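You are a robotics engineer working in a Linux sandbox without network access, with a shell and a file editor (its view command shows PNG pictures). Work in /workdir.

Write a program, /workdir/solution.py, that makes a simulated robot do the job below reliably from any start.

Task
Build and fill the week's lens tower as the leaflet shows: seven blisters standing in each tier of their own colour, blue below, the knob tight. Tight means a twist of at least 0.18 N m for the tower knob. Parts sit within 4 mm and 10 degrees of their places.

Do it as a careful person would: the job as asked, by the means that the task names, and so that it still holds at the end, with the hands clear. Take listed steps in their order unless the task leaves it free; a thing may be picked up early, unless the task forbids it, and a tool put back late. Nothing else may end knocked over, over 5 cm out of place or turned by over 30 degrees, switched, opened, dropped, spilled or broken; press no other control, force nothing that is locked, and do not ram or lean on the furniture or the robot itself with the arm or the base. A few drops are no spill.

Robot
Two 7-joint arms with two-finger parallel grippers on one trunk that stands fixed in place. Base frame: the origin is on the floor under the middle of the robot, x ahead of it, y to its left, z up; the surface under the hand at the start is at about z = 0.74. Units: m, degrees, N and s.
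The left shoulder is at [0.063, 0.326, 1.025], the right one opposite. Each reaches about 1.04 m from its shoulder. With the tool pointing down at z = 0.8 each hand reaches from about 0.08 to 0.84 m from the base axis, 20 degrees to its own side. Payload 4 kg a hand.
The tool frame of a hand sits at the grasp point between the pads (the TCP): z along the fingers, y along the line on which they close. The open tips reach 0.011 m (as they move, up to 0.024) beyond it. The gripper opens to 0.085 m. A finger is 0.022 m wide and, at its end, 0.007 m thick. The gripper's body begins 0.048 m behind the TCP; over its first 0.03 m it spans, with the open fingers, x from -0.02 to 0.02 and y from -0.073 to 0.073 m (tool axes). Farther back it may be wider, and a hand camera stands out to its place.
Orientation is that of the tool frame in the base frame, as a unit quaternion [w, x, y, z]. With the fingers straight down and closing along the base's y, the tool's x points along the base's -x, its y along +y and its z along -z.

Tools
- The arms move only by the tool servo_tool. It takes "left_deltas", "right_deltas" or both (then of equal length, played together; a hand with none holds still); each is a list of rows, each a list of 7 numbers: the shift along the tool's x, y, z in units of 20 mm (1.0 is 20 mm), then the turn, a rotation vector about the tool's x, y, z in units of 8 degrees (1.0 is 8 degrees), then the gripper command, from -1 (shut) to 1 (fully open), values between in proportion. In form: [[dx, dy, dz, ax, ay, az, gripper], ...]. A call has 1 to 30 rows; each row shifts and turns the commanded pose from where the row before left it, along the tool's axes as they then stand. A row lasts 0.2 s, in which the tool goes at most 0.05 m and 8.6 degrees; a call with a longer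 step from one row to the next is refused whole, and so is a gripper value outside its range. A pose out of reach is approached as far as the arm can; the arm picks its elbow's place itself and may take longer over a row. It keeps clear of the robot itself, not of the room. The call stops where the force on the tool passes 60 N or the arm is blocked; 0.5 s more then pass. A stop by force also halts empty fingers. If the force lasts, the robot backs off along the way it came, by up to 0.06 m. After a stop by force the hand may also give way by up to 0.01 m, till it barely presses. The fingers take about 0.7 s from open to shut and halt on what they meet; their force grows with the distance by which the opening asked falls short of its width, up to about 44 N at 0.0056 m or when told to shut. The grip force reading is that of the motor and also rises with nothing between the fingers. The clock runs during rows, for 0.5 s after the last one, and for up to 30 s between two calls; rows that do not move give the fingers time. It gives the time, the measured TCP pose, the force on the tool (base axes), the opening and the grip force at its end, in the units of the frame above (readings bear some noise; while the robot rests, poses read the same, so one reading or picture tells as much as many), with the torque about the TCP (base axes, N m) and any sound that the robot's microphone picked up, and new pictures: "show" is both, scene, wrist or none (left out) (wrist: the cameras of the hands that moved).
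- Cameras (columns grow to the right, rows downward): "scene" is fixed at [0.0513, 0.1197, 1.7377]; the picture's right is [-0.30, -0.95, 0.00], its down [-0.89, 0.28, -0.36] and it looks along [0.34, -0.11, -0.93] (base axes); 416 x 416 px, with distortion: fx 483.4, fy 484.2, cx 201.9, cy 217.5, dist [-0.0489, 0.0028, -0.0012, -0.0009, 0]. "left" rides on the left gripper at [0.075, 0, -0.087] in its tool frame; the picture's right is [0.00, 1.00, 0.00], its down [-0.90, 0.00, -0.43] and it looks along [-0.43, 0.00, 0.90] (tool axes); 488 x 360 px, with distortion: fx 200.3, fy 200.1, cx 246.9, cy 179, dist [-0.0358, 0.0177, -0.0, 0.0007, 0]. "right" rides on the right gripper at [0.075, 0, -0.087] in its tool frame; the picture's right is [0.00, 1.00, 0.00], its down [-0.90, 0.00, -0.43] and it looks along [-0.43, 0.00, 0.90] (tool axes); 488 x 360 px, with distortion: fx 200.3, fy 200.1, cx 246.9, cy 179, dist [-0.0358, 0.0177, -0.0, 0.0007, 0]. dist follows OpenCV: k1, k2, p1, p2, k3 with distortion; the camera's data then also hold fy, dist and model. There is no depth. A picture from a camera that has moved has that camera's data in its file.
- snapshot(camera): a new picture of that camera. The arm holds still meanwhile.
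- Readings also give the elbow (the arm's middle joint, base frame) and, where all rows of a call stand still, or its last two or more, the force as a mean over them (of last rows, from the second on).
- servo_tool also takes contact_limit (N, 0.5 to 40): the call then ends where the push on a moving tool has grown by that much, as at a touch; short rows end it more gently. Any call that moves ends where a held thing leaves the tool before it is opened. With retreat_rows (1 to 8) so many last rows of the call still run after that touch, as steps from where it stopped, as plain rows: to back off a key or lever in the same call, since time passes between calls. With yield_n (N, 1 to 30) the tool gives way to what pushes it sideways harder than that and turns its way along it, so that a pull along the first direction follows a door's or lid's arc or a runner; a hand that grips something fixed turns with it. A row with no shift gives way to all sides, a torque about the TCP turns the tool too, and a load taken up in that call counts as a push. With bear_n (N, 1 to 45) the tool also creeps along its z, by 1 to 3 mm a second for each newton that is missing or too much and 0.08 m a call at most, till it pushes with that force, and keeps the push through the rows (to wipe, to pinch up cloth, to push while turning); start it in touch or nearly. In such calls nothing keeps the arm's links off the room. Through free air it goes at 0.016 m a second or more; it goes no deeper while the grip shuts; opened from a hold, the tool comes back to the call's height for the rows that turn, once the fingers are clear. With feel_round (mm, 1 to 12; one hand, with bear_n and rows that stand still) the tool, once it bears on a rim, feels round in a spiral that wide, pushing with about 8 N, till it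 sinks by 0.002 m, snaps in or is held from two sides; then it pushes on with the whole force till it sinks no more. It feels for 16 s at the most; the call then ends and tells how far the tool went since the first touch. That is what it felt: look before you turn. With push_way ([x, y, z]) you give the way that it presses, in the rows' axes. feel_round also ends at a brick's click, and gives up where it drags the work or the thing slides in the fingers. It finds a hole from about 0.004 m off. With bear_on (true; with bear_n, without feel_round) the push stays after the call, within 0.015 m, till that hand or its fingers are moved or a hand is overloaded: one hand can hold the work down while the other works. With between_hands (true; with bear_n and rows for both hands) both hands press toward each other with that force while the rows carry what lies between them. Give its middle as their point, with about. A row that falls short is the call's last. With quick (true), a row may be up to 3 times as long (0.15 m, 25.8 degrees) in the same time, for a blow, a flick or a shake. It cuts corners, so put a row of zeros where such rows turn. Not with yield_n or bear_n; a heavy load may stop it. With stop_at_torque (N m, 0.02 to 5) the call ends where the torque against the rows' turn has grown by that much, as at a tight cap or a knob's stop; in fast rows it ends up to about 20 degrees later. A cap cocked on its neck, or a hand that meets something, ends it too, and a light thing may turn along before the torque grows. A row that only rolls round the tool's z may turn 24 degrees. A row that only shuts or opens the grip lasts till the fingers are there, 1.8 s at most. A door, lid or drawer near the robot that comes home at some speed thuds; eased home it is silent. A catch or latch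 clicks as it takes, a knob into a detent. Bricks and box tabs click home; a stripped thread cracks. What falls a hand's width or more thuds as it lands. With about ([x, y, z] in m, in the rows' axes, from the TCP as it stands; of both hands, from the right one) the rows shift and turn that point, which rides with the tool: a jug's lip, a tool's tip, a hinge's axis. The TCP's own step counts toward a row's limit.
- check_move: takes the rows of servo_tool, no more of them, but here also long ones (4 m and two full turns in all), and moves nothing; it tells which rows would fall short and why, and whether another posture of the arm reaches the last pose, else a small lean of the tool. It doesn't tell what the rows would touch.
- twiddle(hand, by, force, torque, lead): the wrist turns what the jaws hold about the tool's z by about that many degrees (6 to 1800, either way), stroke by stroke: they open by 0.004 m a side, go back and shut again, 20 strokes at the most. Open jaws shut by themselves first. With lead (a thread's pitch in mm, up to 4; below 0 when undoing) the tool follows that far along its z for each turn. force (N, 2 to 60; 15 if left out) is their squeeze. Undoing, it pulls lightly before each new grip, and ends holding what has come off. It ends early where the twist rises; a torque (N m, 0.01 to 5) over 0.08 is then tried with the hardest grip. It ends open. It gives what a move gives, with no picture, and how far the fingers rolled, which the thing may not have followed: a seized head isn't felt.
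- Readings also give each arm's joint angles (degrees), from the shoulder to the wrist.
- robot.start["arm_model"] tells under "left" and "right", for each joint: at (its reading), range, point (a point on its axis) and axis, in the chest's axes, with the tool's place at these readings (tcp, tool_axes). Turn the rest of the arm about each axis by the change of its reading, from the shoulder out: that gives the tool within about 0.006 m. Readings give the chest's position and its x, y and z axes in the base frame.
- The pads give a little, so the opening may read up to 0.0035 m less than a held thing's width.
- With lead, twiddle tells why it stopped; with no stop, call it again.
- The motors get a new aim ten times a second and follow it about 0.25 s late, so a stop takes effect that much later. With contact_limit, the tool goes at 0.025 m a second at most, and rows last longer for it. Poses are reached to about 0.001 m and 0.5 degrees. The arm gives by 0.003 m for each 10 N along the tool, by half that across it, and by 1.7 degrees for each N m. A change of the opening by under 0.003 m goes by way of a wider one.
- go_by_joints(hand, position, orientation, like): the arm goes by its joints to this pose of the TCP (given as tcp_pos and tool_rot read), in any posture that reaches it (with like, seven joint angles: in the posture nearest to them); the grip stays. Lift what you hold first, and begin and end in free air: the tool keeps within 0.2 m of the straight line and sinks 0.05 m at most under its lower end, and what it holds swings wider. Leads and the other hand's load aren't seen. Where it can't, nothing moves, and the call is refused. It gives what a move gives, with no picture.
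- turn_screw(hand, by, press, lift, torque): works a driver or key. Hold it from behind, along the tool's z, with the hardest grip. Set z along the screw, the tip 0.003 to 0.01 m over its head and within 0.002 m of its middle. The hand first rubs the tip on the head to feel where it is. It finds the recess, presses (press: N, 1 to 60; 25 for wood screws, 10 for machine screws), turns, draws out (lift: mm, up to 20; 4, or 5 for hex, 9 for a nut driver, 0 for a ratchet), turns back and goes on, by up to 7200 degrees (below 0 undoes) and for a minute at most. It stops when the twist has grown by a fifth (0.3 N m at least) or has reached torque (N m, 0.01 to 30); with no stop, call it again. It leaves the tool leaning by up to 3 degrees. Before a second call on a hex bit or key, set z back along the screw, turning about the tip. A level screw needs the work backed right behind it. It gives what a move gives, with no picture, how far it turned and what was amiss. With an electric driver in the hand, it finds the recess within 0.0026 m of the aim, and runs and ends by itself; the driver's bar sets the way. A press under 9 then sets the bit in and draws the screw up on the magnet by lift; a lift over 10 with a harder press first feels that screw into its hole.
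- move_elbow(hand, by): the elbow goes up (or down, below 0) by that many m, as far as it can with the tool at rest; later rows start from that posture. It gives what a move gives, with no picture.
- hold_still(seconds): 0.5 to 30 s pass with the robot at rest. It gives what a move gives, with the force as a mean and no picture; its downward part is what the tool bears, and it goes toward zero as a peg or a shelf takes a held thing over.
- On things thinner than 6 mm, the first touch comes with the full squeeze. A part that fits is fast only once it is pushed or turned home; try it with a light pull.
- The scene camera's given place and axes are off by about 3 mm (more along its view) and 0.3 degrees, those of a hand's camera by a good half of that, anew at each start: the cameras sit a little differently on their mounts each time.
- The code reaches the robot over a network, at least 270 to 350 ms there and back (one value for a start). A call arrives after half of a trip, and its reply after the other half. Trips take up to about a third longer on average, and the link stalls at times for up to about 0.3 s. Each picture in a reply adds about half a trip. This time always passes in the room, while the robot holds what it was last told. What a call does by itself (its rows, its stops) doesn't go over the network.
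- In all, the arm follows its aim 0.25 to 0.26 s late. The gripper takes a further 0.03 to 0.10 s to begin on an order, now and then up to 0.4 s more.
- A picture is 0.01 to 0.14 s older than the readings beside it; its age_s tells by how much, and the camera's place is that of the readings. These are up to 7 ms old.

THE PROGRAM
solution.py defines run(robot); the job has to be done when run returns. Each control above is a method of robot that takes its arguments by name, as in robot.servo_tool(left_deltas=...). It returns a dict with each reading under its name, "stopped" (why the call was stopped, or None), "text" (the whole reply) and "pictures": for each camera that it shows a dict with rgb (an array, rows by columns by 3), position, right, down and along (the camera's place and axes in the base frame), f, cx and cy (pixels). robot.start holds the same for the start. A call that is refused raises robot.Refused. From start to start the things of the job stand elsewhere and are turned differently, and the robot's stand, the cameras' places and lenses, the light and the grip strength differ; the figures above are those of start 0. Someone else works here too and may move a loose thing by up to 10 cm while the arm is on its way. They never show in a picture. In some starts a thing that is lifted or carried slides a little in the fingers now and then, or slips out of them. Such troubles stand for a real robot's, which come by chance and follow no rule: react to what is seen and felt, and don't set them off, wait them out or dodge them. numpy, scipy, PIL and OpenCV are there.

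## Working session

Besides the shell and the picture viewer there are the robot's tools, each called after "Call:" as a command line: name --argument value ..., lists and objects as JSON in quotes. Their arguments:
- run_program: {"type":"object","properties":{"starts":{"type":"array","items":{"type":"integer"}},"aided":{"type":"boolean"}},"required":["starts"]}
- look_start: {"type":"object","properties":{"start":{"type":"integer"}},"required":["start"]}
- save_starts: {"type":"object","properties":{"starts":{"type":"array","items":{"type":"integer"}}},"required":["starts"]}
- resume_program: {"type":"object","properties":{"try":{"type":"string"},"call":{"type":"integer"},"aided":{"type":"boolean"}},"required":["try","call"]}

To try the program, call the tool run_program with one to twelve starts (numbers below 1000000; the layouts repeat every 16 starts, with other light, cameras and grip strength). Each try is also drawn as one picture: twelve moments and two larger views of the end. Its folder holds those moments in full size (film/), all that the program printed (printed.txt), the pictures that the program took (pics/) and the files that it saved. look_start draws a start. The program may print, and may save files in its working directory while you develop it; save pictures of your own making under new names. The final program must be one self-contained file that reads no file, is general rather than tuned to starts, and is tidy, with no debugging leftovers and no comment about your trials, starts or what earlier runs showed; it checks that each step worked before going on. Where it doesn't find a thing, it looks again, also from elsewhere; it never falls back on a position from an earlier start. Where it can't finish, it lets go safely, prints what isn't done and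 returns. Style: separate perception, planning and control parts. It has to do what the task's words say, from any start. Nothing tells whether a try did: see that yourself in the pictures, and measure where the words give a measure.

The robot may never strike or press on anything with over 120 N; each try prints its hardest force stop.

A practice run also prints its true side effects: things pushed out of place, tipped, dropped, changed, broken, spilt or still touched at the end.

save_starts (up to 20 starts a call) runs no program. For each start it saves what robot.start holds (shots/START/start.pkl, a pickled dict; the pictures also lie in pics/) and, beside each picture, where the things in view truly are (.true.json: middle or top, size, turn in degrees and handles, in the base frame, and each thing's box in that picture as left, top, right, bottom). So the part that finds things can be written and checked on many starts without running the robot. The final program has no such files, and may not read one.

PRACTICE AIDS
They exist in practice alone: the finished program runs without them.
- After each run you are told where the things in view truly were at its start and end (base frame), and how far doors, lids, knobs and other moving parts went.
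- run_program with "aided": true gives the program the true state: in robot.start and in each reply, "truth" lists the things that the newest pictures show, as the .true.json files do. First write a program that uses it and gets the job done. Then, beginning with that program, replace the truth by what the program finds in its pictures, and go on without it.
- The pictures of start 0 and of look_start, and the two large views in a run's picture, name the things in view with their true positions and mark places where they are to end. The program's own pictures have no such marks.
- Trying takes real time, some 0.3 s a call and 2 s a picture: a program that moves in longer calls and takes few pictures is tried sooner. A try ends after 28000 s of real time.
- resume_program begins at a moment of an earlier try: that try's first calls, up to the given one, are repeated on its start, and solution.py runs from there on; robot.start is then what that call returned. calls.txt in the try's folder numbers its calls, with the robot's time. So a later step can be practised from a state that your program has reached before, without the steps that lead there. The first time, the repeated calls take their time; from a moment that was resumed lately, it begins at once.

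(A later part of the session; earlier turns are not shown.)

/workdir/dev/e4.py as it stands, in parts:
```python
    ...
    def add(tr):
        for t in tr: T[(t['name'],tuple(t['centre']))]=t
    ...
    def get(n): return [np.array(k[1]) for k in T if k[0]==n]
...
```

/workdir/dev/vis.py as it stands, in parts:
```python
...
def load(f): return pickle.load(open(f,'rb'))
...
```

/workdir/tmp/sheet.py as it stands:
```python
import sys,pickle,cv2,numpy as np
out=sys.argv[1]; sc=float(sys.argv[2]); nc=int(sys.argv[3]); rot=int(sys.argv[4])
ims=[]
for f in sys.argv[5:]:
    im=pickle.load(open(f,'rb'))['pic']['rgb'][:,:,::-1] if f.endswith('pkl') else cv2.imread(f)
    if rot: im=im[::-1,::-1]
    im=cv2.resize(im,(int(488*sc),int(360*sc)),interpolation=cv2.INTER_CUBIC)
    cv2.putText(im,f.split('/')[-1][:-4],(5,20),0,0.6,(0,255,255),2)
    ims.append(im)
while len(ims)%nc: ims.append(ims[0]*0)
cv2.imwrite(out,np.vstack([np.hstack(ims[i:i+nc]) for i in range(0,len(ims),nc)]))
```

```bash
cd /workdir && grep '^right' runs/006_start2/printed.txt | sed -e 's/F \[.*op/op/' | cut -c1-190 | tail -16; python -c "
import pickle
s=pickle.load(open('shots/0/start.pkl','rb'))
import json
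print(json.dumps(s['arm_model'])[:3500])"
```

```text
right t 20.0 want [ 0.35 -0.42  1.08] 0 0 err [ 0.   0.5 -0.1] [ 0.1 -0.1  0. ] op 0.0853 J [-93.7, 18.6, -96.6, 99.6, 18.5, 82.9, 174.4]
right t 78.8 want [ 0.6149 -0.36    0.9391] 0 0 err [ 1.2  0.4 -3.1] [0.  0.1 0. ] op 0.0853 J [-29.9, 51.7, -60.4, 70.1, 43.6, 81.2, 154.1]
right t 81.1 want [ 0.6213 -0.36    0.847 ] 0 10 err [-0.5 -0.9  0.9] [-0.1 -0.1 -0.1] op 0.0853 J [-34.3, 53.3, -57.6, 89.1, 55.1, 56.9, 142.4]
right t 83.4 want [ 0.6128 -0.36    0.9489] 0 0 err [ 1.4 -1.2  0.6] [0.  0.1 0.3] op 0.0853 J [-30.2, 50.9, -61.1, 69.3, 43.2, 82.7, 154.8]
right t 86.0 want [ 0.596  -0.3432  0.9489] 90 0 err [ 8.6 -9.   1.2] [  0.2  -0.3 -49.3] op 0.0853 J [-30.0, 79.3, -115.7, 72.3, 87.3, 117.3, 175.4]
right t 87.7 want [ 0.5163 -0.36    0.9319] 180 -20 err [87.6  8.6 18.2] [  24.5    8.7 -137.4] op 0.0853 J [-30.0, 79.3, -115.7, 72.5, 87.2, 117.3, 175.1]
right t 89.4 want [ 0.596  -0.3768  0.9489] 270 0 err [ 6.3 25.5  0.3] [-5.000e-01 -1.000e-01  1.312e+02] op 0.0853 J [-30.2, 79.4, -115.7, 73.0, 87.0, 117.3, 175.3]
right t 96.7 want [0.4821 0.     0.9719] 180 0 err [0.9 0.8 0.9] [-0.2  0.2  0.2] op 0.0853 J [11.2, 45.5, -56.5, 71.0, 36.9, 82.0, -63.9]
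right t 100.8 want [0.531  0.0489 0.9719] 90 0 err [ 0.2  1.2 -0.3] [-0.  -0.2 -0.1] op 0.0853 J [25.9, 48.0, -33.0, 53.1, 24.1, 84.4, -142.0]
right t 105.2 want [ 0.436 -0.167  0.98 ] 0 8 err [-2.6 -0.1 -1.2] [ 0.1 -0.1  0. ] op 0.023 J [80.9, 24.9, 76.4, 107.7, -27.0, 60.2, -175.2]
right t 107.1 want [ 0.436 -0.167  0.85 ] 0 8 err [ 1.3 -1.  -1.6] [-0.  -0.1  0.1] op 0.023 J [71.1, 40.9, 68.6, 118.9, -52.5, 47.7, -153.1]
right t 109.3 want [ 0.436 -0.167  0.98 ] 0 8 err [-0.2 -1.1  2.5] [ 0.   0.3 -0.3] op 0.0854 J [83.3, 34.9, 90.1, 106.7, -38.4, 69.1, -163.1]
right t 112.0 want [ 0.474 -0.333  0.97 ] 0 0 err [-0.4  1.2  1. ] [0. 0. 0.] op 0.0854 J [48.6, 34.8, 77.9, 100.2, -35.3, 74.7, -142.7]
right t 113.7 want [ 0.474 -0.333  0.86 ] 0 0 err [ 1.6 -1.8 -3.8] [0.  0.1 0. ] op 0.0854 J [41.7, 43.6, 67.4, 109.8, -47.0, 60.4, -133.6]
right t 115.9 want [ 0.474 -0.333  0.99 ] 0 0 err [-0.2 -0.2  1.1] [-0.1 -0.1  0. ] op 0.0854 J [49.3, 33.4, 79.2, 98.0, -33.6, 77.3, -143.9]
right t 118.5 want [ 0.35 -0.42  1.08] 0 0 err [ 0.   1.1 -1.3] [0. 0. 0.] op 0.0854 J [72.5, 15.6, 110.6, 102.9, -14.7, 82.9, -139.3]
{"left": {"at": [140.12, -46.79, 85.19, 91.19, 46.68, 92.62, 125.62], "range": [[-175.0, 175.0], [-126.0, 126.0], [-175.0, 175.0], [2.0, 145.0], [-175.0, 175.0], [-117.0, 117.0], [-175.0, 175.0]], "point": [[0.06, 0.33, -0.1284], [0.0634, 0.3259, 0.0], [0.1852, 0.4193, 0.1441], [0.2992, 0.5152, 0.2927], [0.417, 0.3438, 0.3071], [0.4787, 0.2578, 0.3121], [0.4788, 0.2576, 0.1447]], "axis": [[0.0, 0.0, -1.0], [0.6412, -0.7674, 0.0], [0.5592, 0.4673, 0.6847], [0.5773, 0.3732, -0.7262], [0.5832, -0.811, 0.0469], [0.8118, 0.5839, 0.0007], [0.0013, -0.0005, -1.0]], "slides": [false, false, false, false, false, false, false], "tcp": [0.4789, 0.2575, 0.0026], "tool_axes": [[-1.0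, -0.0017, -0.0013], [-0.0017, 1.0, -0.0005], [0.0013, -0.0005, -1.0]]}, "right": {"at": [-24.56, 32.94, -61.65, 87.57, 29.45, 77.08, 140.12], "range": [[-175.0, 175.0], [-126.0, 126.0], [-175.0, 175.0], [2.0, 145.0], [-175.0, 175.0], [-117.0, 117.0], [-175.0, 175.0]], "point": [[0.06, -0.33, -0.1284], [0.0578, -0.3349, 0.0], [0.1592, -0.3882, 0.1766], [0.2602, -0.4311, 0.3562], [0.4132, -0.2962, 0.3129], [0.4924, -0.2299, 0.2893], [0.4925, -0.2297, 0.1218]], "axis": [[0.0, 0.0, 1.0], [0.4156, 0.9095, 0.0], [-0.4945, 0.226, -0.8393], [-0.4743, 0.7389, 0.4785], [-0.7486, -0.6246, 0.2224], [-0.6408, 0.7677, -0.0009], [-0.0015, -0.0001, 1.0]], "slides": [false, false, false, false, false, false, false], "tcp": [0.4927, -0.2297, -0.0202], "tool_axes": [[-1.0, 0.0005, -0.0015], [0.0005, 1.0, 0.0001], [0.0015, 0.0001, -1.0]]}}
```

```bash
cd /workdir && python tmp/sheet.py tmp/a.png 1 4 1 runs/006_start2/left_*.pkl
```

```text
(no output)
```

View /workdir/tmp/a.png

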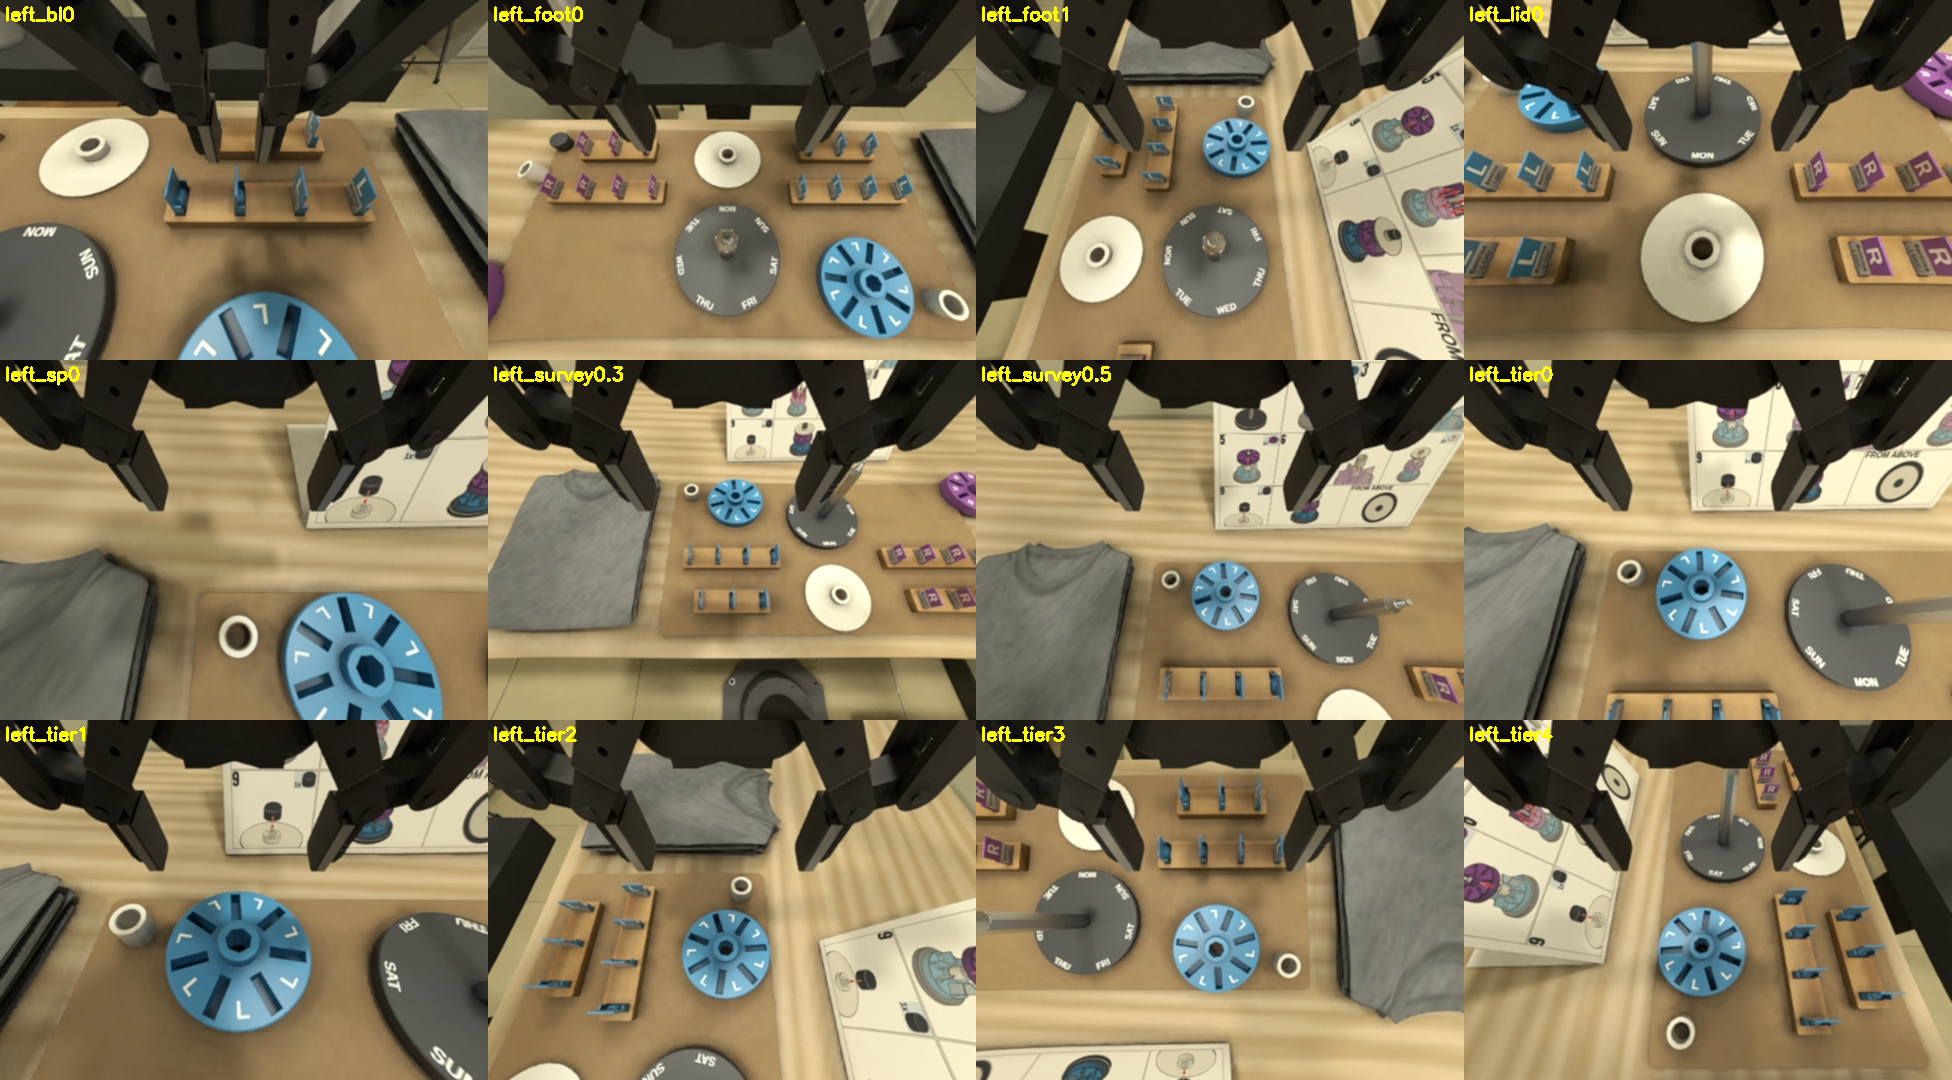

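```bash
cd /workdir && python tmp/sheet.py tmp/a.png 1 4 1 $(for s in 0 4 5 7 8 9 11 12 14 17 22 2; do echo runs/006_start$s/right_survey0.3.pkl; done)
```

```text
(no output)
```

View /workdir/tmp/a.png

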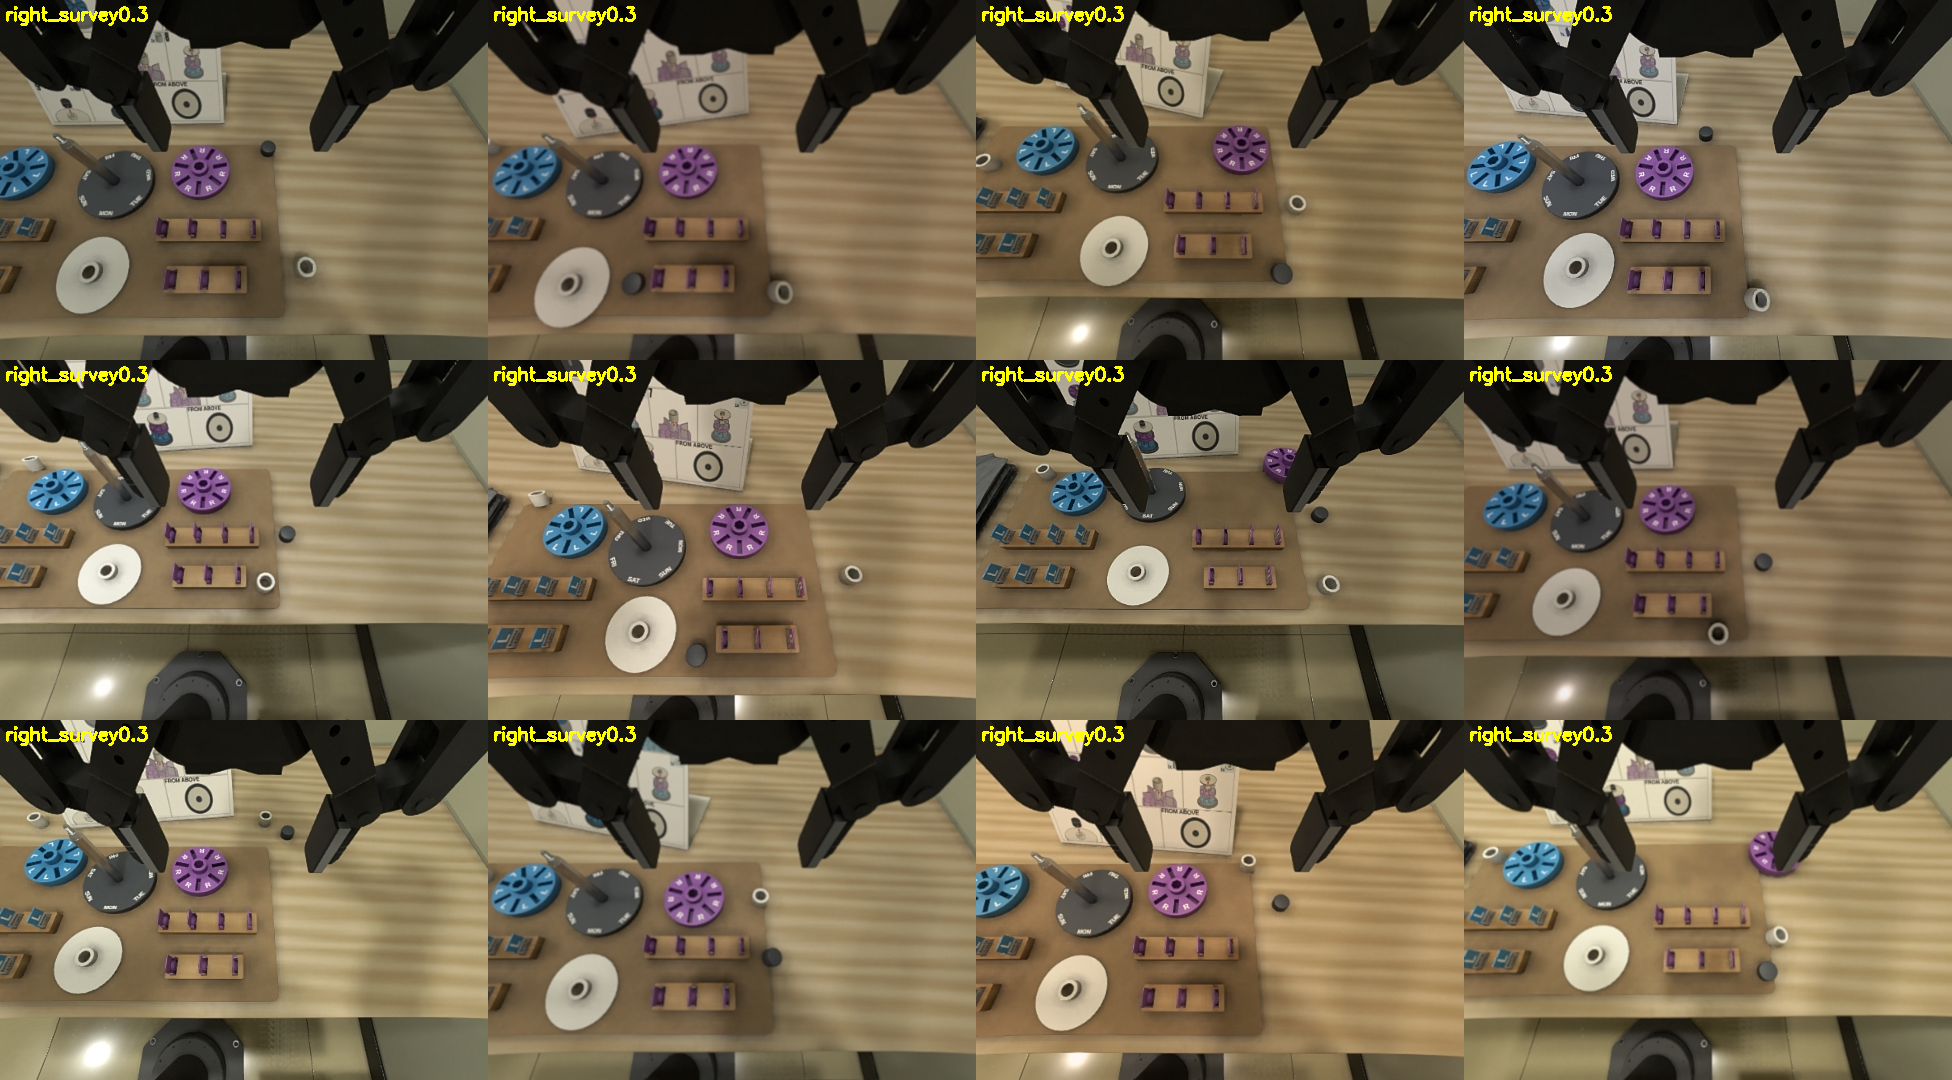

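```bash
cd /workdir && cat > tmp/crop.py <<'E'
import sys; sys.path.insert(0,'dev')
from vis import *
# usage: crop.py out ncols size file:u,v,half ...
out=sys.argv[1]; nc=int(sys.argv[2]); S=int(sys.argv[3]); ims=[]
for a in sys.argv[4:]:
    f,b=a.split(':'); u,v,h=map(int,b.split(','))
    im=(load(f)['pic']['rgb'][:,:,::-1] if f.endswith('pkl') else cv2.imread(f))[::-1,::-1]
    im=cv2.copyMakeBorder(im,200,200,200,200,0)[v+200-h:v+200+h,u+200-h:u+200+h]
    im=np.clip(im*(245./np.percentile(im,99.7)),0,255).astype(np.uint8)
    ims.append(cv2.resize(im,(S,S),interpolation=cv2.INTER_CUBIC))
while len(ims)%nc: ims.append(ims[0]*0)
cv2.imwrite(out,np.vstack([np.hstack(ims[i:i+nc]) for i in range(0,len(ims),nc)]))
E
python - <<'E'
import sys; sys.path.insert(0,'dev')
from vis import *
for s in [0,2,4,5,7,8,9,11,12,14,17,22]:
    o=[]
    for h in ('left','right'):
        p=load(f'runs/006_start{s}/{h}_tier1.pkl')['pic']; g=p['rgb'].astype(float).mean(2)
        gx=np.hypot(*np.gradient(g)); gs=np.hypot(*np.gradient(cv2.GaussianBlur(g,(0,0),1.5)))
        o+= [round(np.percentile(gx,99.5)/np.percentile(gs,99.5),2), round(g.mean()), round(p['f'],1)]
    print(s,o)
E
python tmp/crop.py tmp/a.png 3 600 runs/006_start14/left_tier1.pkl:240,240,85 runs/006_start14/left_foot0.pkl:240,250,65 runs/006_start14/left_lid0.pkl:240,255,75 runs/006_start14/left_bl0.pkl:240,195,50 runs/006_start14/right_sp0.pkl:240,280,40 runs/006_start14/left_tier1.pkl:420,220,130
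```

```text
0 [np.float64(1.94), 72, 200.3, np.float64(2.16), 74, 200.3]
2 [np.float64(1.8), 102, 200.3, np.float64(1.71), 107, 200.3]
4 [np.float64(1.53), 71, 200.3, np.float64(1.68), 69, 200.3]
5 [np.float64(1.65), 75, 200.3, np.float64(1.97), 95, 200.3]
7 [np.float64(2.01), 93, 200.3, np.float64(2.54), 89, 200.3]
8 [np.float64(2.08), 79, 200.3, np.float64(2.08), 106, 200.3]
9 [np.float64(1.56), 97, 200.3, np.float64(2.23), 101, 200.3]
11 [np.float64(2.43), 82, 200.3, np.float64(2.45), 87, 200.3]
12 [np.float64(2.46), 83, 200.3, np.float64(1.81), 75, 200.3]
14 [np.float64(1.91), 84, 200.3, np.float64(2.34), 95, 200.3]
17 [np.float64(2.32), 85, 200.3, np.float64(1.76), 84, 200.3]
22 [np.float64(2.14), 84, 200.3, np.float64(2.09), 95, 200.3]
```

View /workdir/tmp/a.png

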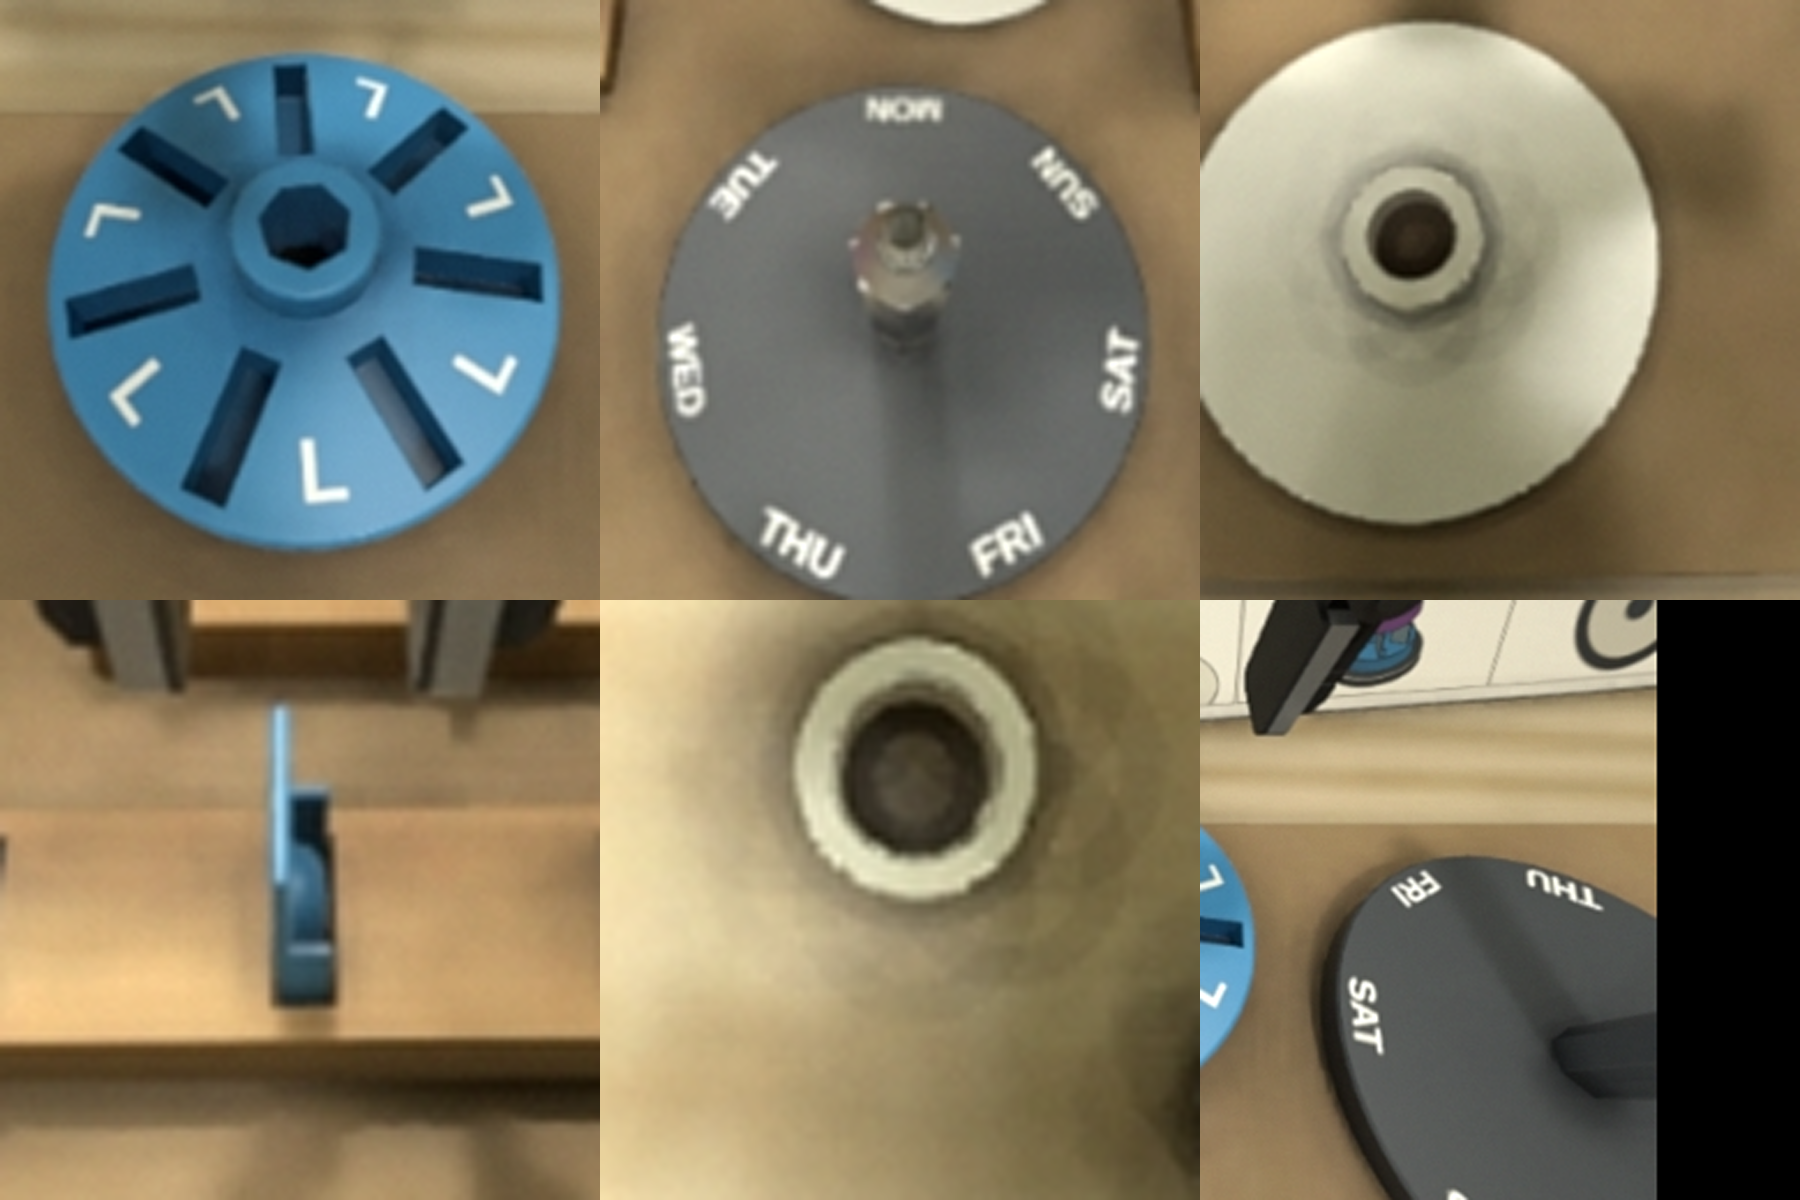

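```bash
mkdir -p /workdir/src && cd /workdir && cat > src/a_geometry.py <<'E'
"""Builds and fills the week's lens tower with two arms and their hand cameras.

The file has five parts: geometry, perception, planning, control and the job itself.
Lengths are in metres and angles in degrees. A pose is a 4 x 4 matrix in the base frame;
the pose of a part has its origin in the middle of the part's underside, with z up.
"""
import cv2
import numpy as np
from scipy import ndimage
from scipy.spatial.transform import Rotation

MM = 0.001

# ======================================================================================
# Geometry
# ======================================================================================

UP = np.array([0.0, 0.0, 1.0])


def pose(position=(0, 0, 0), rotation=None):
    matrix = np.eye(4)
    matrix[:3, 3] = position
    if rotation is not None:
        matrix[:3, :3] = rotation
    return matrix


def shift(x=0.0, y=0.0, z=0.0):
    return pose((x, y, z))


def turn(axis, degrees):
    return pose(rotation=Rotation.from_euler(axis, degrees, degrees=True).as_matrix())


def nudge(step):
    """The pose of a shift (first three numbers) and a rotation vector in radians."""
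    return pose(step[:3], cv2.Rodrigues(np.array(step[3:6], float))[0])


def step_of(matrix):
    """The reverse of nudge."""
    return np.r_[matrix[:3, 3], Rotation.from_matrix(matrix[:3, :3]).as_rotvec()]


def inverse(matrix):
    return pose(-matrix[:3, :3].T @ matrix[:3, 3], matrix[:3, :3].T)


def carry(matrix, points):
    return np.asarray(points, float) @ matrix[:3, :3].T + matrix[:3, 3]


def place(matrix):
    return matrix[:3, 3].copy()


def heading(matrix):
    """The turn about the vertical, read from the y axis."""
    return np.degrees(np.arctan2(-matrix[0, 1], matrix[1, 1]))


def tilt(matrix):
    return np.degrees(np.arccos(np.clip(matrix[2, 2], -1, 1)))


def upright(position, yaw=0.0):
    return pose(position) @ turn('z', yaw)


def wrap(degrees, period=360.0):
    return (degrees + period / 2) % period - period / 2


def unit(vectors):
    vectors = np.asarray(vectors, float)
    return vectors / np.maximum(np.linalg.norm(vectors, axis=-1, keepdims=True), 1e-12)


def apart(a, b):
    """Level distance between two poses."""
    return float(np.hypot(*(a[:2, 3] - b[:2, 3])))


class Box:
    def __init__(self, frame, low, high):
        self.back, self.low, self.high = inverse(frame), np.array(low, float), np.array(high, float)

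    def distance(self, points):
        local = carry(self.back, points)
        beyond = np.maximum(self.low - local, local - self.high)
        return np.linalg.norm(np.maximum(beyond, 0), axis=-1) + np.minimum(beyond.max(-1), 0)

    def hides(self, eye, points):
        start = carry(self.back, eye)
        way = carry(self.back, points) - start
        way = np.where(np.abs(way) < 1e-12, 1e-12, way)
        a, b = (self.low - start) / way, (self.high - start) / way
        enter, leave = np.minimum(a, b).max(-1), np.maximum(a, b).min(-1)
        return (enter < leave) & (leave > 0) & (enter < 1)


class Cylinder:
    def __init__(self, frame, radius, low, high):
        self.back, self.radius, self.low, self.high = inverse(frame), radius, low, high

    def distance(self, points):
        local = carry(self.back, points)
        beyond = np.stack([np.hypot(local[..., 0], local[..., 1]) - self.radius,
                           np.maximum(self.low - local[..., 2], local[..., 2] - self.high)], -1)
        return np.linalg.norm(np.maximum(beyond, 0), axis=-1) + np.minimum(beyond.max(-1), 0)

    def hides(self, eye, points):
        start = carry(self.back, eye)
        way = carry(self.back, points) - start
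        way = np.where(np.abs(way) < 1e-12, 1e-12, way)
        square = (way[..., :2] ** 2).sum(-1)
        middle = -(way[..., :2] @ start[:2]) / square
        reach = middle ** 2 - (start[:2] @ start[:2] - self.radius ** 2) / square
        half = np.sqrt(np.maximum(reach, 0))
        a, b = (self.low - start[2]) / way[..., 2], (self.high - start[2]) / way[..., 2]
        enter = np.maximum(middle - half, np.minimum(a, b))
        leave = np.minimum(middle + half, np.maximum(a, b))
        return (reach > 0) & (enter < leave) & (leave > 0) & (enter < 1)


def finger_reach(opening):
    """How far the finger tips stand beyond the TCP: they swing on links 57 mm long."""
    swing = (opening / 2 - 5 * MM) / (57 * MM)
    return 24.5 * MM - 57 * MM * (1 - np.sqrt(1 - swing ** 2))

E
cat > src/b_views.py <<'E'

# ======================================================================================
# Perception: pictures, and the fitting of outlines to them
# ======================================================================================

class Mount:
    """How a hand's camera truly sits, relative to where the robot says that it does."""
    DOUBT = np.r_[[2.0 * MM] * 3, np.radians([0.3] * 3)]

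    def __init__(self):
        self.error = np.zeros(6)


class View:
    """One picture of a hand's camera, with the hand's pose at that moment."""

    def __init__(self, picture, tool, opening, mount):
        self.rgb = picture['rgb'].astype(np.float32)
        self.stated = pose(picture['position'],
                           np.array([picture['right'], picture['down'], picture['along']]).T)
        self.focal = np.array([picture['f'], picture.get('fy', picture['f'])])
        self.centre = np.array([picture['cx'], picture['cy']])
        self.lens = np.array(picture.get('dist', [0] * 5), float)
        self.tool, self.opening, self.mount = tool, opening, mount

    @property
    def camera(self):
        return self.stated @ nudge(self.mount.error)

    @property
    def eye(self):
        return place(self.camera)

    def project(self, points, camera=None):
        local = carry(inverse(self.camera if camera is None else camera), points)
        depth = np.maximum(local[..., 2], 1e-3)
        x, y = np.clip(local[..., 0] / depth, -2, 2), np.clip(local[..., 1] / depth, -2, 2)
        k1, k2, p1, p2, k3 = self.lens
        r2 = x * x + y * y
        gain = 1 + r2 * (k1 + r2 * (k2 + r2 * k3))
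        bent = np.stack([x * gain + 2 * p1 * x * y + p2 * (r2 + 2 * x * x),
                         y * gain + p1 * (r2 + 2 * y * y) + 2 * p2 * x * y], -1)
        return bent * self.focal + self.centre

    def at(self, pixels, image=None):
        """Colours at pixel places, given as an array of rows by columns by 2."""
        pixels = pixels.astype(np.float32)
        return cv2.remap(self.rgb if image is None else image, pixels[..., 0], pixels[..., 1],
                         cv2.INTER_CUBIC, borderMode=cv2.BORDER_REPLICATE)

    def own_hand(self):
        """The parts of the gripper that stand in the picture."""
        inner, tip = self.opening / 2 - 0.7 * MM, finger_reach(self.opening)
        solids = [Box(self.tool, (-0.022, -0.045, -0.12), (0.022, 0.045, -0.045))]
        for side in (self.tool, self.tool @ turn('z', 180)):
            solids += [Box(side, (-0.0125, inner, tip - 0.04), (0.0125, inner + 0.010, tip + MM)),
                       Box(side, (-0.0125, inner, tip - 0.04), (0.0125, inner + 0.017, tip - 0.016)),
                       Box(side, (-0.021, min(inner, 0.02), -0.07), (0.021, inner + 0.035, tip - 0.036))]
        return solids

    def sees(self, points, solids=(), margin=3):
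        pixels, eye = self.project(points), self.eye
        size = np.array(self.rgb.shape[1::-1])
        seen = ((pixels > margin) & (pixels < size - 1 - margin)).all(-1)
        for solid in [*self.own_hand(), *solids]:
            seen &= ~solid.hides(eye, points)
        return seen


class Outline:
    """Samples of a part's edges, in the part's frame.

    Each has a point, the edge's direction, a direction across it that leaves the face,
    and weights for red, green and blue whose sum is greater on the face than beyond it.
    """

    def __init__(self, points, along, outward, tint):
        self.points = np.asarray(points, float).reshape(-1, 3)
        self.along, self.outward, self.tint = (
            np.broadcast_to(np.asarray(a, float), self.points.shape) for a in (along, outward, tint))

    def fields(self):
        return self.points, self.along, self.outward, self.tint

    def __add__(self, other):
        return Outline(*(np.vstack(pair) for pair in zip(self.fields(), other.fields())))

    def __getitem__(self, chosen):
        return Outline(*(field[chosen] for field in self.fields()))

    def moved(self, frame):
        axes = frame[:3, :3].T
        return Outline(carry(frame, self.points), self.along @ axes, self.outward @ axes, self.tint)


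def line(start, end, outward, tint, count):
    share = ((np.arange(count) + 0.5) / count)[:, None]
    start, end = np.array(start, float), np.array(end, float)
    return Outline(start + share * (end - start), unit(end - start), outward, tint)


def circle(radius, height, tint, count, hole=False):
    angle = (np.arange(count) + 0.5) * 2 * np.pi / count
    radial = np.c_[np.cos(angle), np.sin(angle), np.zeros(count)]
    return Outline(radial * radius + UP * height, np.cross(UP, radial), -radial if hole else radial, tint)


def joined(outlines):
    return sum(outlines[1:], outlines[0])


def match_edges(view, outline, frame, reach):
    """Looks across each sample, `reach` pixels either way, for the step in the picture.

    Returns the pixels found, the normals and the steps' strengths (0 where there is none).
    """
    placed = outline.moved(frame)
    pixels = view.project(placed.points)
    along = unit(view.project(placed.points + 0.2 * MM * placed.along) - pixels)
    normal = along[:, ::-1] * (1, -1)
    across = view.project(placed.points + 0.2 * MM * placed.outward) - pixels
    normal *= np.where((normal * across).sum(1) < 0, -1, 1)[:, None]
    offsets = np.arange(-2 * np.ceil(reach) - 5, 2 * np.ceil(reach) + 6) / 2
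    strip = pixels[:, None] + offsets[None, :, None] * normal[:, None]
    colours = sum(view.at(strip + side * along[:, None]) for side in (-0.7, 0, 0.7)) / 3
    profile = np.einsum('nsc,nc->ns', colours, outline.tint)
    slope = -2 * ndimage.gaussian_filter1d(profile, 1.2, axis=1, order=1, mode='nearest')
    peak = np.zeros_like(slope)
    inner = slope[:, 1:-1]
    peak[:, 1:-1] = np.where((inner >= slope[:, :-2]) & (inner > slope[:, 2:]), inner, 0)
    liking = np.exp(-0.5 * (offsets / reach) ** 2) * (np.abs(offsets) <= reach + 0.5)
    best = np.clip(np.argmax(peak * liking, 1), 1, len(offsets) - 2)
    rows = np.arange(len(best))
    before, top, after = (slope[rows, best + i] for i in (-1, 0, 1))
    fine = np.clip((before - after) / np.minimum(2 * (before - 2 * top + after), -1e-6), -0.5, 0.5)
    strength = np.maximum(peak[rows, best], 0) * (liking[best] > 0)
    return pixels + (offsets[best] + fine / 2)[:, None] * normal, normal, strength


class Fit:
    """A part's pose, with the share of its edges in sight that lie where the pose puts them."""

    def __init__(self, frame, shares, counts, spread):
        self.pose, self.shares, self.spread = frame, shares, spread
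        self.count = int(sum(counts))
        self.share = float(np.dot(shares, counts) / max(self.count, 1))


def fit_shape(shape, guess, views, doubt, solids=(), reaches=(5, 3, 2, 1.5, 1.5), mount=None):
    """Moves a part from `guess` until its outline lies on the edges in the views.

    `doubt` says how far each of its six freedoms may be off (m, then degrees). With `mount`,
    the seat of the camera is fitted as well.
    """
    scale = np.r_[doubt[:3], np.radians(doubt[3:])]
    if mount is not None:
        scale = np.r_[scale, Mount.DOUBT]
    state = np.zeros(len(scale))
    if mount is not None:
        state[6:] = mount.error / Mount.DOUBT

    def misses(values, matches):
        values = values * scale
        frame = guess @ nudge(values[:6])
        parts = []
        for view, points, found, normal, _ in matches:
            camera = view.camera if mount is None else view.stated @ nudge(values[6:])
            parts.append(((view.project(carry(frame, points), camera) - found) * normal).sum(1))
        return np.concatenate(parts)

    for reach in reaches:
        frame, matches = guess @ nudge((state * scale)[:6]), []
        for view in views:
            outline = shape.outline(carry(inverse(frame), view.eye))
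            outline = outline[view.sees(carry(frame, outline.points), [*solids, *shape.masks(frame)])]
            if len(outline.points) >= 4:
                found, normal, strength = match_edges(view, outline, frame, reach)
                clear = np.clip(strength / (0.04 * view.rgb.mean()) - 0.35, 0, 1)
                matches.append((view, outline.points, found, normal, clear))
        if not matches:
            return Fit(guess, [0.0], [0], scale[:6])
        clear = np.concatenate([match[4] for match in matches])
        for _ in range(3):
            miss = misses(state, matches)
            slopes = np.stack([(misses(state + 1e-3 * axis, matches) - miss) / 1e-3
                               for axis in np.eye(len(state))], 1)
            weight = clear / (1 + (miss / (0.3 * reach)) ** 2) ** 2 / 0.5 ** 2
            stiffness = slopes.T @ (slopes * weight[:, None]) + np.eye(len(state))
            state = state - np.linalg.solve(stiffness, slopes.T @ (weight * miss) + state)
        if mount is not None:
            mount.error = (state * scale)[6:]
    good = (np.abs(misses(state, matches)) < 0.8) & (clear > 0.3)
    counts = [len(match[1]) for match in matches]
    shares = [part.mean() for part in np.split(good, np.cumsum(counts)[:-1])]
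    spread = (np.sqrt(np.diag(np.linalg.inv(stiffness))) * scale)[:6]
    return Fit(guess @ nudge((state * scale)[:6]), shares, counts, spread)

E
cat > dev/env.py <<'E'
import glob,pickle,sys,os
def source(names=None):
    fs=sorted(glob.glob('/workdir/src/*.py'))
    return ''.join(open(f).read() for f in fs)
for _f in sorted(glob.glob('/workdir/src/*.py')): exec(compile(open(_f).read(),_f,'exec'))
np.set_printoptions(precision=2,suppress=True,linewidth=170)
def q2R(q): return Rotation.from_quat([q[1],q[2],q[3],q[0]]).as_matrix()
def oldview(f,mount=None):
    d=pickle.load(open(f,'rb')); v=View(d['pic'],pose(d['tcp'],q2R(d['rot'])),d['op'],mount or Mount()); v.truth=d['truth']; return v
def draw(view,items,centre=None,half=60,S=600,solids=(),gain=True):
    """items: list of (shape,frame) or point arrays"""
    pts=[]
    for it in items:
        if isinstance(it,tuple):
            sh,fr=it; o=sh.outline(carry(inverse(fr),view.eye)); P=carry(fr,o.points); P=P[view.sees(P,[*solids,*sh.masks(fr)])]
        else: P=np.array(it).reshape(-1,3)
        pts.append(view.project(P))
    c=np.vstack(pts).mean(0) if centre is None else view.project(np.array(centre))
    k=S/(2*half); M=np.array([[-k,0,S/2+k*c[0]],[0,-k,S/2+k*c[1]]])
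    im=cv2.warpAffine(view.rgb[:,:,::-1].copy(),M,(S,S),flags=cv2.INTER_CUBIC)
    if gain: im=im*(245./np.percentile(im,99.7))
    im=np.clip(im,0,255).astype(np.uint8)
    for p,col in zip(pts,[(0,0,255),(0,255,0),(0,255,255),(255,0,255)]*9):
        for q in p@M[:,:2].T+M[:,2]: cv2.circle(im,(int(q[0]*16),int(q[1]*16)),20,col,-1,cv2.LINE_AA,4)
    return im
def sheet(ims,nc,out='/workdir/tmp/a.png'):
    ims=list(ims)
    while len(ims)%nc: ims.append(ims[0]*0)
    cv2.imwrite(out,np.vstack([np.hstack(ims[i:i+nc]) for i in range(0,len(ims),nc)]))
def label(im,t): cv2.putText(im,str(t),(4,16),0,0.5,(0,255,255),1,cv2.LINE_AA); return im
E
python - <<'E'
import pickle
d=pickle.load(open('/workdir/runs/006_start2/left_tier1.pkl','rb'))
print({k:v for k,v in d['pic'].items() if k!='rgb'}); print(d['tcp'],d['rot'])
seen=set()
for t in d['truth']:
    if t['name'] not in seen: print(t); seen.add(t['name'])
E
```

```text
{'position': array([0.5031, 0.1838, 0.924 ]), 'right': array([-0.002 ,  1.    , -0.0017]), 'down': array([0.8148, 0.0025, 0.5797]), 'along': array([ 5.797e-01, -2.000e-04, -8.148e-01]), 'f': 200.3, 'cx': 246.9, 'cy': 179.0, 'fy': 200.1, 'dist': array([-0.0358,  0.0177, -0.    ,  0.0007,  0.    ]), 'model': 'radial', 'age_s': 0.045}
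[0.5911, 0.1843, 0.8508] [0.086, -0.001, 0.996, -0.001]
{'name': 'tower foot', 'centre': [0.531, 0.0, 0.829], 'size': [0.148, 0.148, 0.162], 'yaw': -90.0, 'tilt': 0, 'foot_top_z': [0.748, 0.91]}
{'name': 'blue tier', 'centre': [0.567, 0.184, 0.765], 'size': [0.118, 0.118, 0.034], 'yaw': 94.0, 'tilt': 0, 'foot_top_z': [0.748, 0.782]}
{'name': 'spacer ring', 'centre': [0.59, 0.28, 0.761], 'size': [0.031, 0.029, 0.026], 'yaw': -90.0, 'tilt': 0, 'foot_top_z': [0.748, 0.774]}
{'name': 'blue lens blister', 'centre': [0.435, 0.115, 0.775], 'size': [0.028, 0.008, 0.046], 'yaw': 0.0, 'tilt': 0, 'foot_top_z': [0.752, 0.798]}
{'name': 'purple tier', 'centre': [0.596, -0.36, 0.762], 'size': [0.118, 0.118, 0.034], 'yaw': -107.0, 'tilt': 5, 'foot_top_z': [0.739, 0.785]}
{'name': 'purple lens blister', 'centre': [0.436, -0.115, 0.775], 'size': [0.028, 0.008, 0.046], 'yaw': -180.0, 'tilt': 0, 'foot_top_z': [0.752, 0.798]}
```

```bash
cd /workdir && cat > tmp/m1.py <<'E'
exec(open('/workdir/dev/env.py').read())
from scipy.optimize import least_squares
class T:
    def __init__(s,q=None):
        s.q=q if q is not None else np.array([59,20,25,55,4.7,34,17,10.0])
    def outline(s,eye):
        R,h,r0,r1,w,H,hub,bore=s.q*MM
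        lum=(0.1,0.4,0.5); blue=(-0.8,0,0.8)
        slot=line((r0+2*MM,w,h),(r1-2*MM,w,h),(0,-1,0),lum,10)+line((r0+2*MM,-w,h),(r1-2*MM,-w,h),(0,1,0),lum,10)+line((r0,-w+2*MM,h),(r0,w-2*MM,h),(1,0,0),lum,3)+line((r1,-w+2*MM,h),(r1,w-2*MM,h),(-1,0,0),lum,3)+line((bore,-3*MM,H),(bore,3*MM,H),(-1,0,0),lum,3)
        o=joined([slot.moved(turn('z',360*k/7)) for k in range(7)])
        rim=circle(R,h,blue,84); far=(rim.outward*(eye-rim.points)).sum(1)<0
        return o+rim[far]
    def masks(s,f): return [Cylinder(f,0.0185,0,s.q[5]*MM-0.7*MM)]
for st in [2,4,5,7,8,11,12,14,17,22]:
    m=Mount(); vs=[oldview(f'runs/006_start{st}/left_tier{i}.pkl',m) for i in range(5)]
    t=[t for t in vs[1].truth if t['name']=='blue tier'][0]
    best=None; sh=T()
    for dy in np.arange(0,51,12.86):
        g=upright([*t['centre'][:2],0.748],t['yaw']+dy)
        f=fit_shape(sh,g,vs[1:2],(.005,.005,.002,1,1,10))
        if best is None or f.share>best[0].share: best=(f,dy)
    f0=fit_shape(sh,best[0].pose,vs,(.005,.005,.002,1,1,10))
    f=fit_shape(sh,best[0].pose,vs,(.005,.005,.01,1,1,10),mount=m,reaches=(5,3,3,2,1.5,1.5))
    # shape refinement
    M=[]
    for v in vs:
        e=carry(inverse(f.pose),v.eye); o=sh.outline(e); k=v.sees(carry(f.pose,o.points),sh.masks(f.pose)); fo,n,sg=match_edges(v,o[k],f.pose,2); M.append((v,e,k,fo,n,sg>3,len(k)))
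    def res(x):
        s2=T(x[12:]); fr=f.pose@nudge(x[:6]*1e-3); out=[]
        for v,e,k,fo,n,ok,L in M:
            o=s2.outline(e)
            if len(o.points)!=L: o=sh.outline(e)
            out.append((((v.project(carry(fr,o.points[k]),v.stated@nudge(x[6:12]*1e-3))-fo)*n).sum(1))[ok])
        return np.r_[np.concatenate(out)/0.3,x[6:12]*1e-3/Mount.DOUBT,(x[13]-20)*100]
    r=least_squares(res,np.r_[np.zeros(6),m.error*1e3,sh.q],loss='cauchy',f_scale=1.5,diff_step=None)
    fr=f.pose@nudge(r.x[:6]*1e-3)
    print(st,'sh %.2f %.2f'%(f0.share,f.share),'d',(place(fr)-[*t['centre'][:2],0.748])*1e3,'yaw %.1f tilt %.2f'%(wrap(heading(fr)-t['yaw'],360/7),tilt(fr)),'mount',r.x[6:9],np.degrees(r.x[9:12]*1e-3),'q',r.x[12:],'mad %.2f'%(np.median(np.abs(r.fun))*0.3))
    if st==4: sheet([draw(v,[(T(r.x[12:]),fr)],half=80 if i==1 else 50,S=480) for i,v in enumerate(vs[:3])],3)
E
time python tmp/m1.py
```

```text
2 sh 0.49 0.97 d [ 1.27 -0.92 -0.31] yaw 13.6 tilt 0.40 mount [-2.57  0.67  0.  ] [-0.16  0.31 -0.72] q [59.27 20.   25.7  54.84  4.65 34.41 17.    9.29] mad 0.11
4 sh 0.47 0.92 d [-1.75  0.09 -0.12] yaw 12.7 tilt 0.58 mount [ 0.35  2.44 -1.27] [-0.13  0.12  0.07] q [59.17 20.   25.69 54.44  4.56 34.39 15.56  9.08] mad 0.16
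5 sh 0.58 0.95 d [ 0.91 -0.36  0.44] yaw 12.9 tilt 0.39 mount [ 0.15 -0.33 -0.71] [-0.08  0.31 -0.03] q [59.16 20.   25.72 54.55  4.54 34.46 20.63  9.15] mad 0.13
7 sh 0.49 0.99 d [-1.5   0.71  0.65] yaw 12.8 tilt 0.38 mount [ 0.73  1.66 -1.09] [-0.33  0.16  0.04] q [59.06 20.   25.57 54.8   4.69 34.3  17.    9.38] mad 0.10
8 sh 0.59 0.99 d [ 0.62  0.87 -0.27] yaw 12.9 tilt 0.29 mount [-0.08  0.88  0.09] [-0.26 -0.07  0.1 ] q [59.   20.   25.53 54.7   4.69 34.28 17.    9.39] mad 0.09
11 sh 0.83 1.00 d [ 0.32 -1.32  0.25] yaw 12.5 tilt 0.17 mount [ 1.43 -1.29 -2.4 ] [-0.31 -0.26  0.24] q [58.83 20.   25.42 54.8   4.77 34.17 16.82  9.49] mad 0.08
12 sh 0.70 0.99 d [-0.89 -0.73 -0.57] yaw 13.5 tilt 0.35 mount [-0.72  0.09 -0.7 ] [-0.31  0.23 -0.42] q [58.99 20.   25.49 54.9   4.79 34.05 17.    9.53] mad 0.11
14 sh 0.98 0.98 d [-0.9   0.31 -0.27] yaw 12.1 tilt 0.27 mount [-0.45 -1.01  0.91] [-0.14 -0.01  0.29] q [59.   20.   25.59 54.72  4.67 34.31 17.    9.34] mad 0.10
17 sh 0.58 0.99 d [ 1.07  0.31 -0.52] yaw 12.8 tilt 0.28 mount [-1.02  1.26  1.07] [-0.1   0.32 -0.02] q [59.07 20.   25.5  54.96  4.78 34.29 15.51  9.47] mad 0.09
22 sh 0.63 0.99 d [-1.34  0.76  0.01] yaw 12.1 tilt 0.40 mount [-1.01 -0.36 -0.86] [-0.29 -0.11  0.25] q [59.01 20.   25.53 54.82  4.72 34.19 17.    9.44] mad 0.09
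real	1m2.654s
user	1m14.471s
sys	0m0.290s
```

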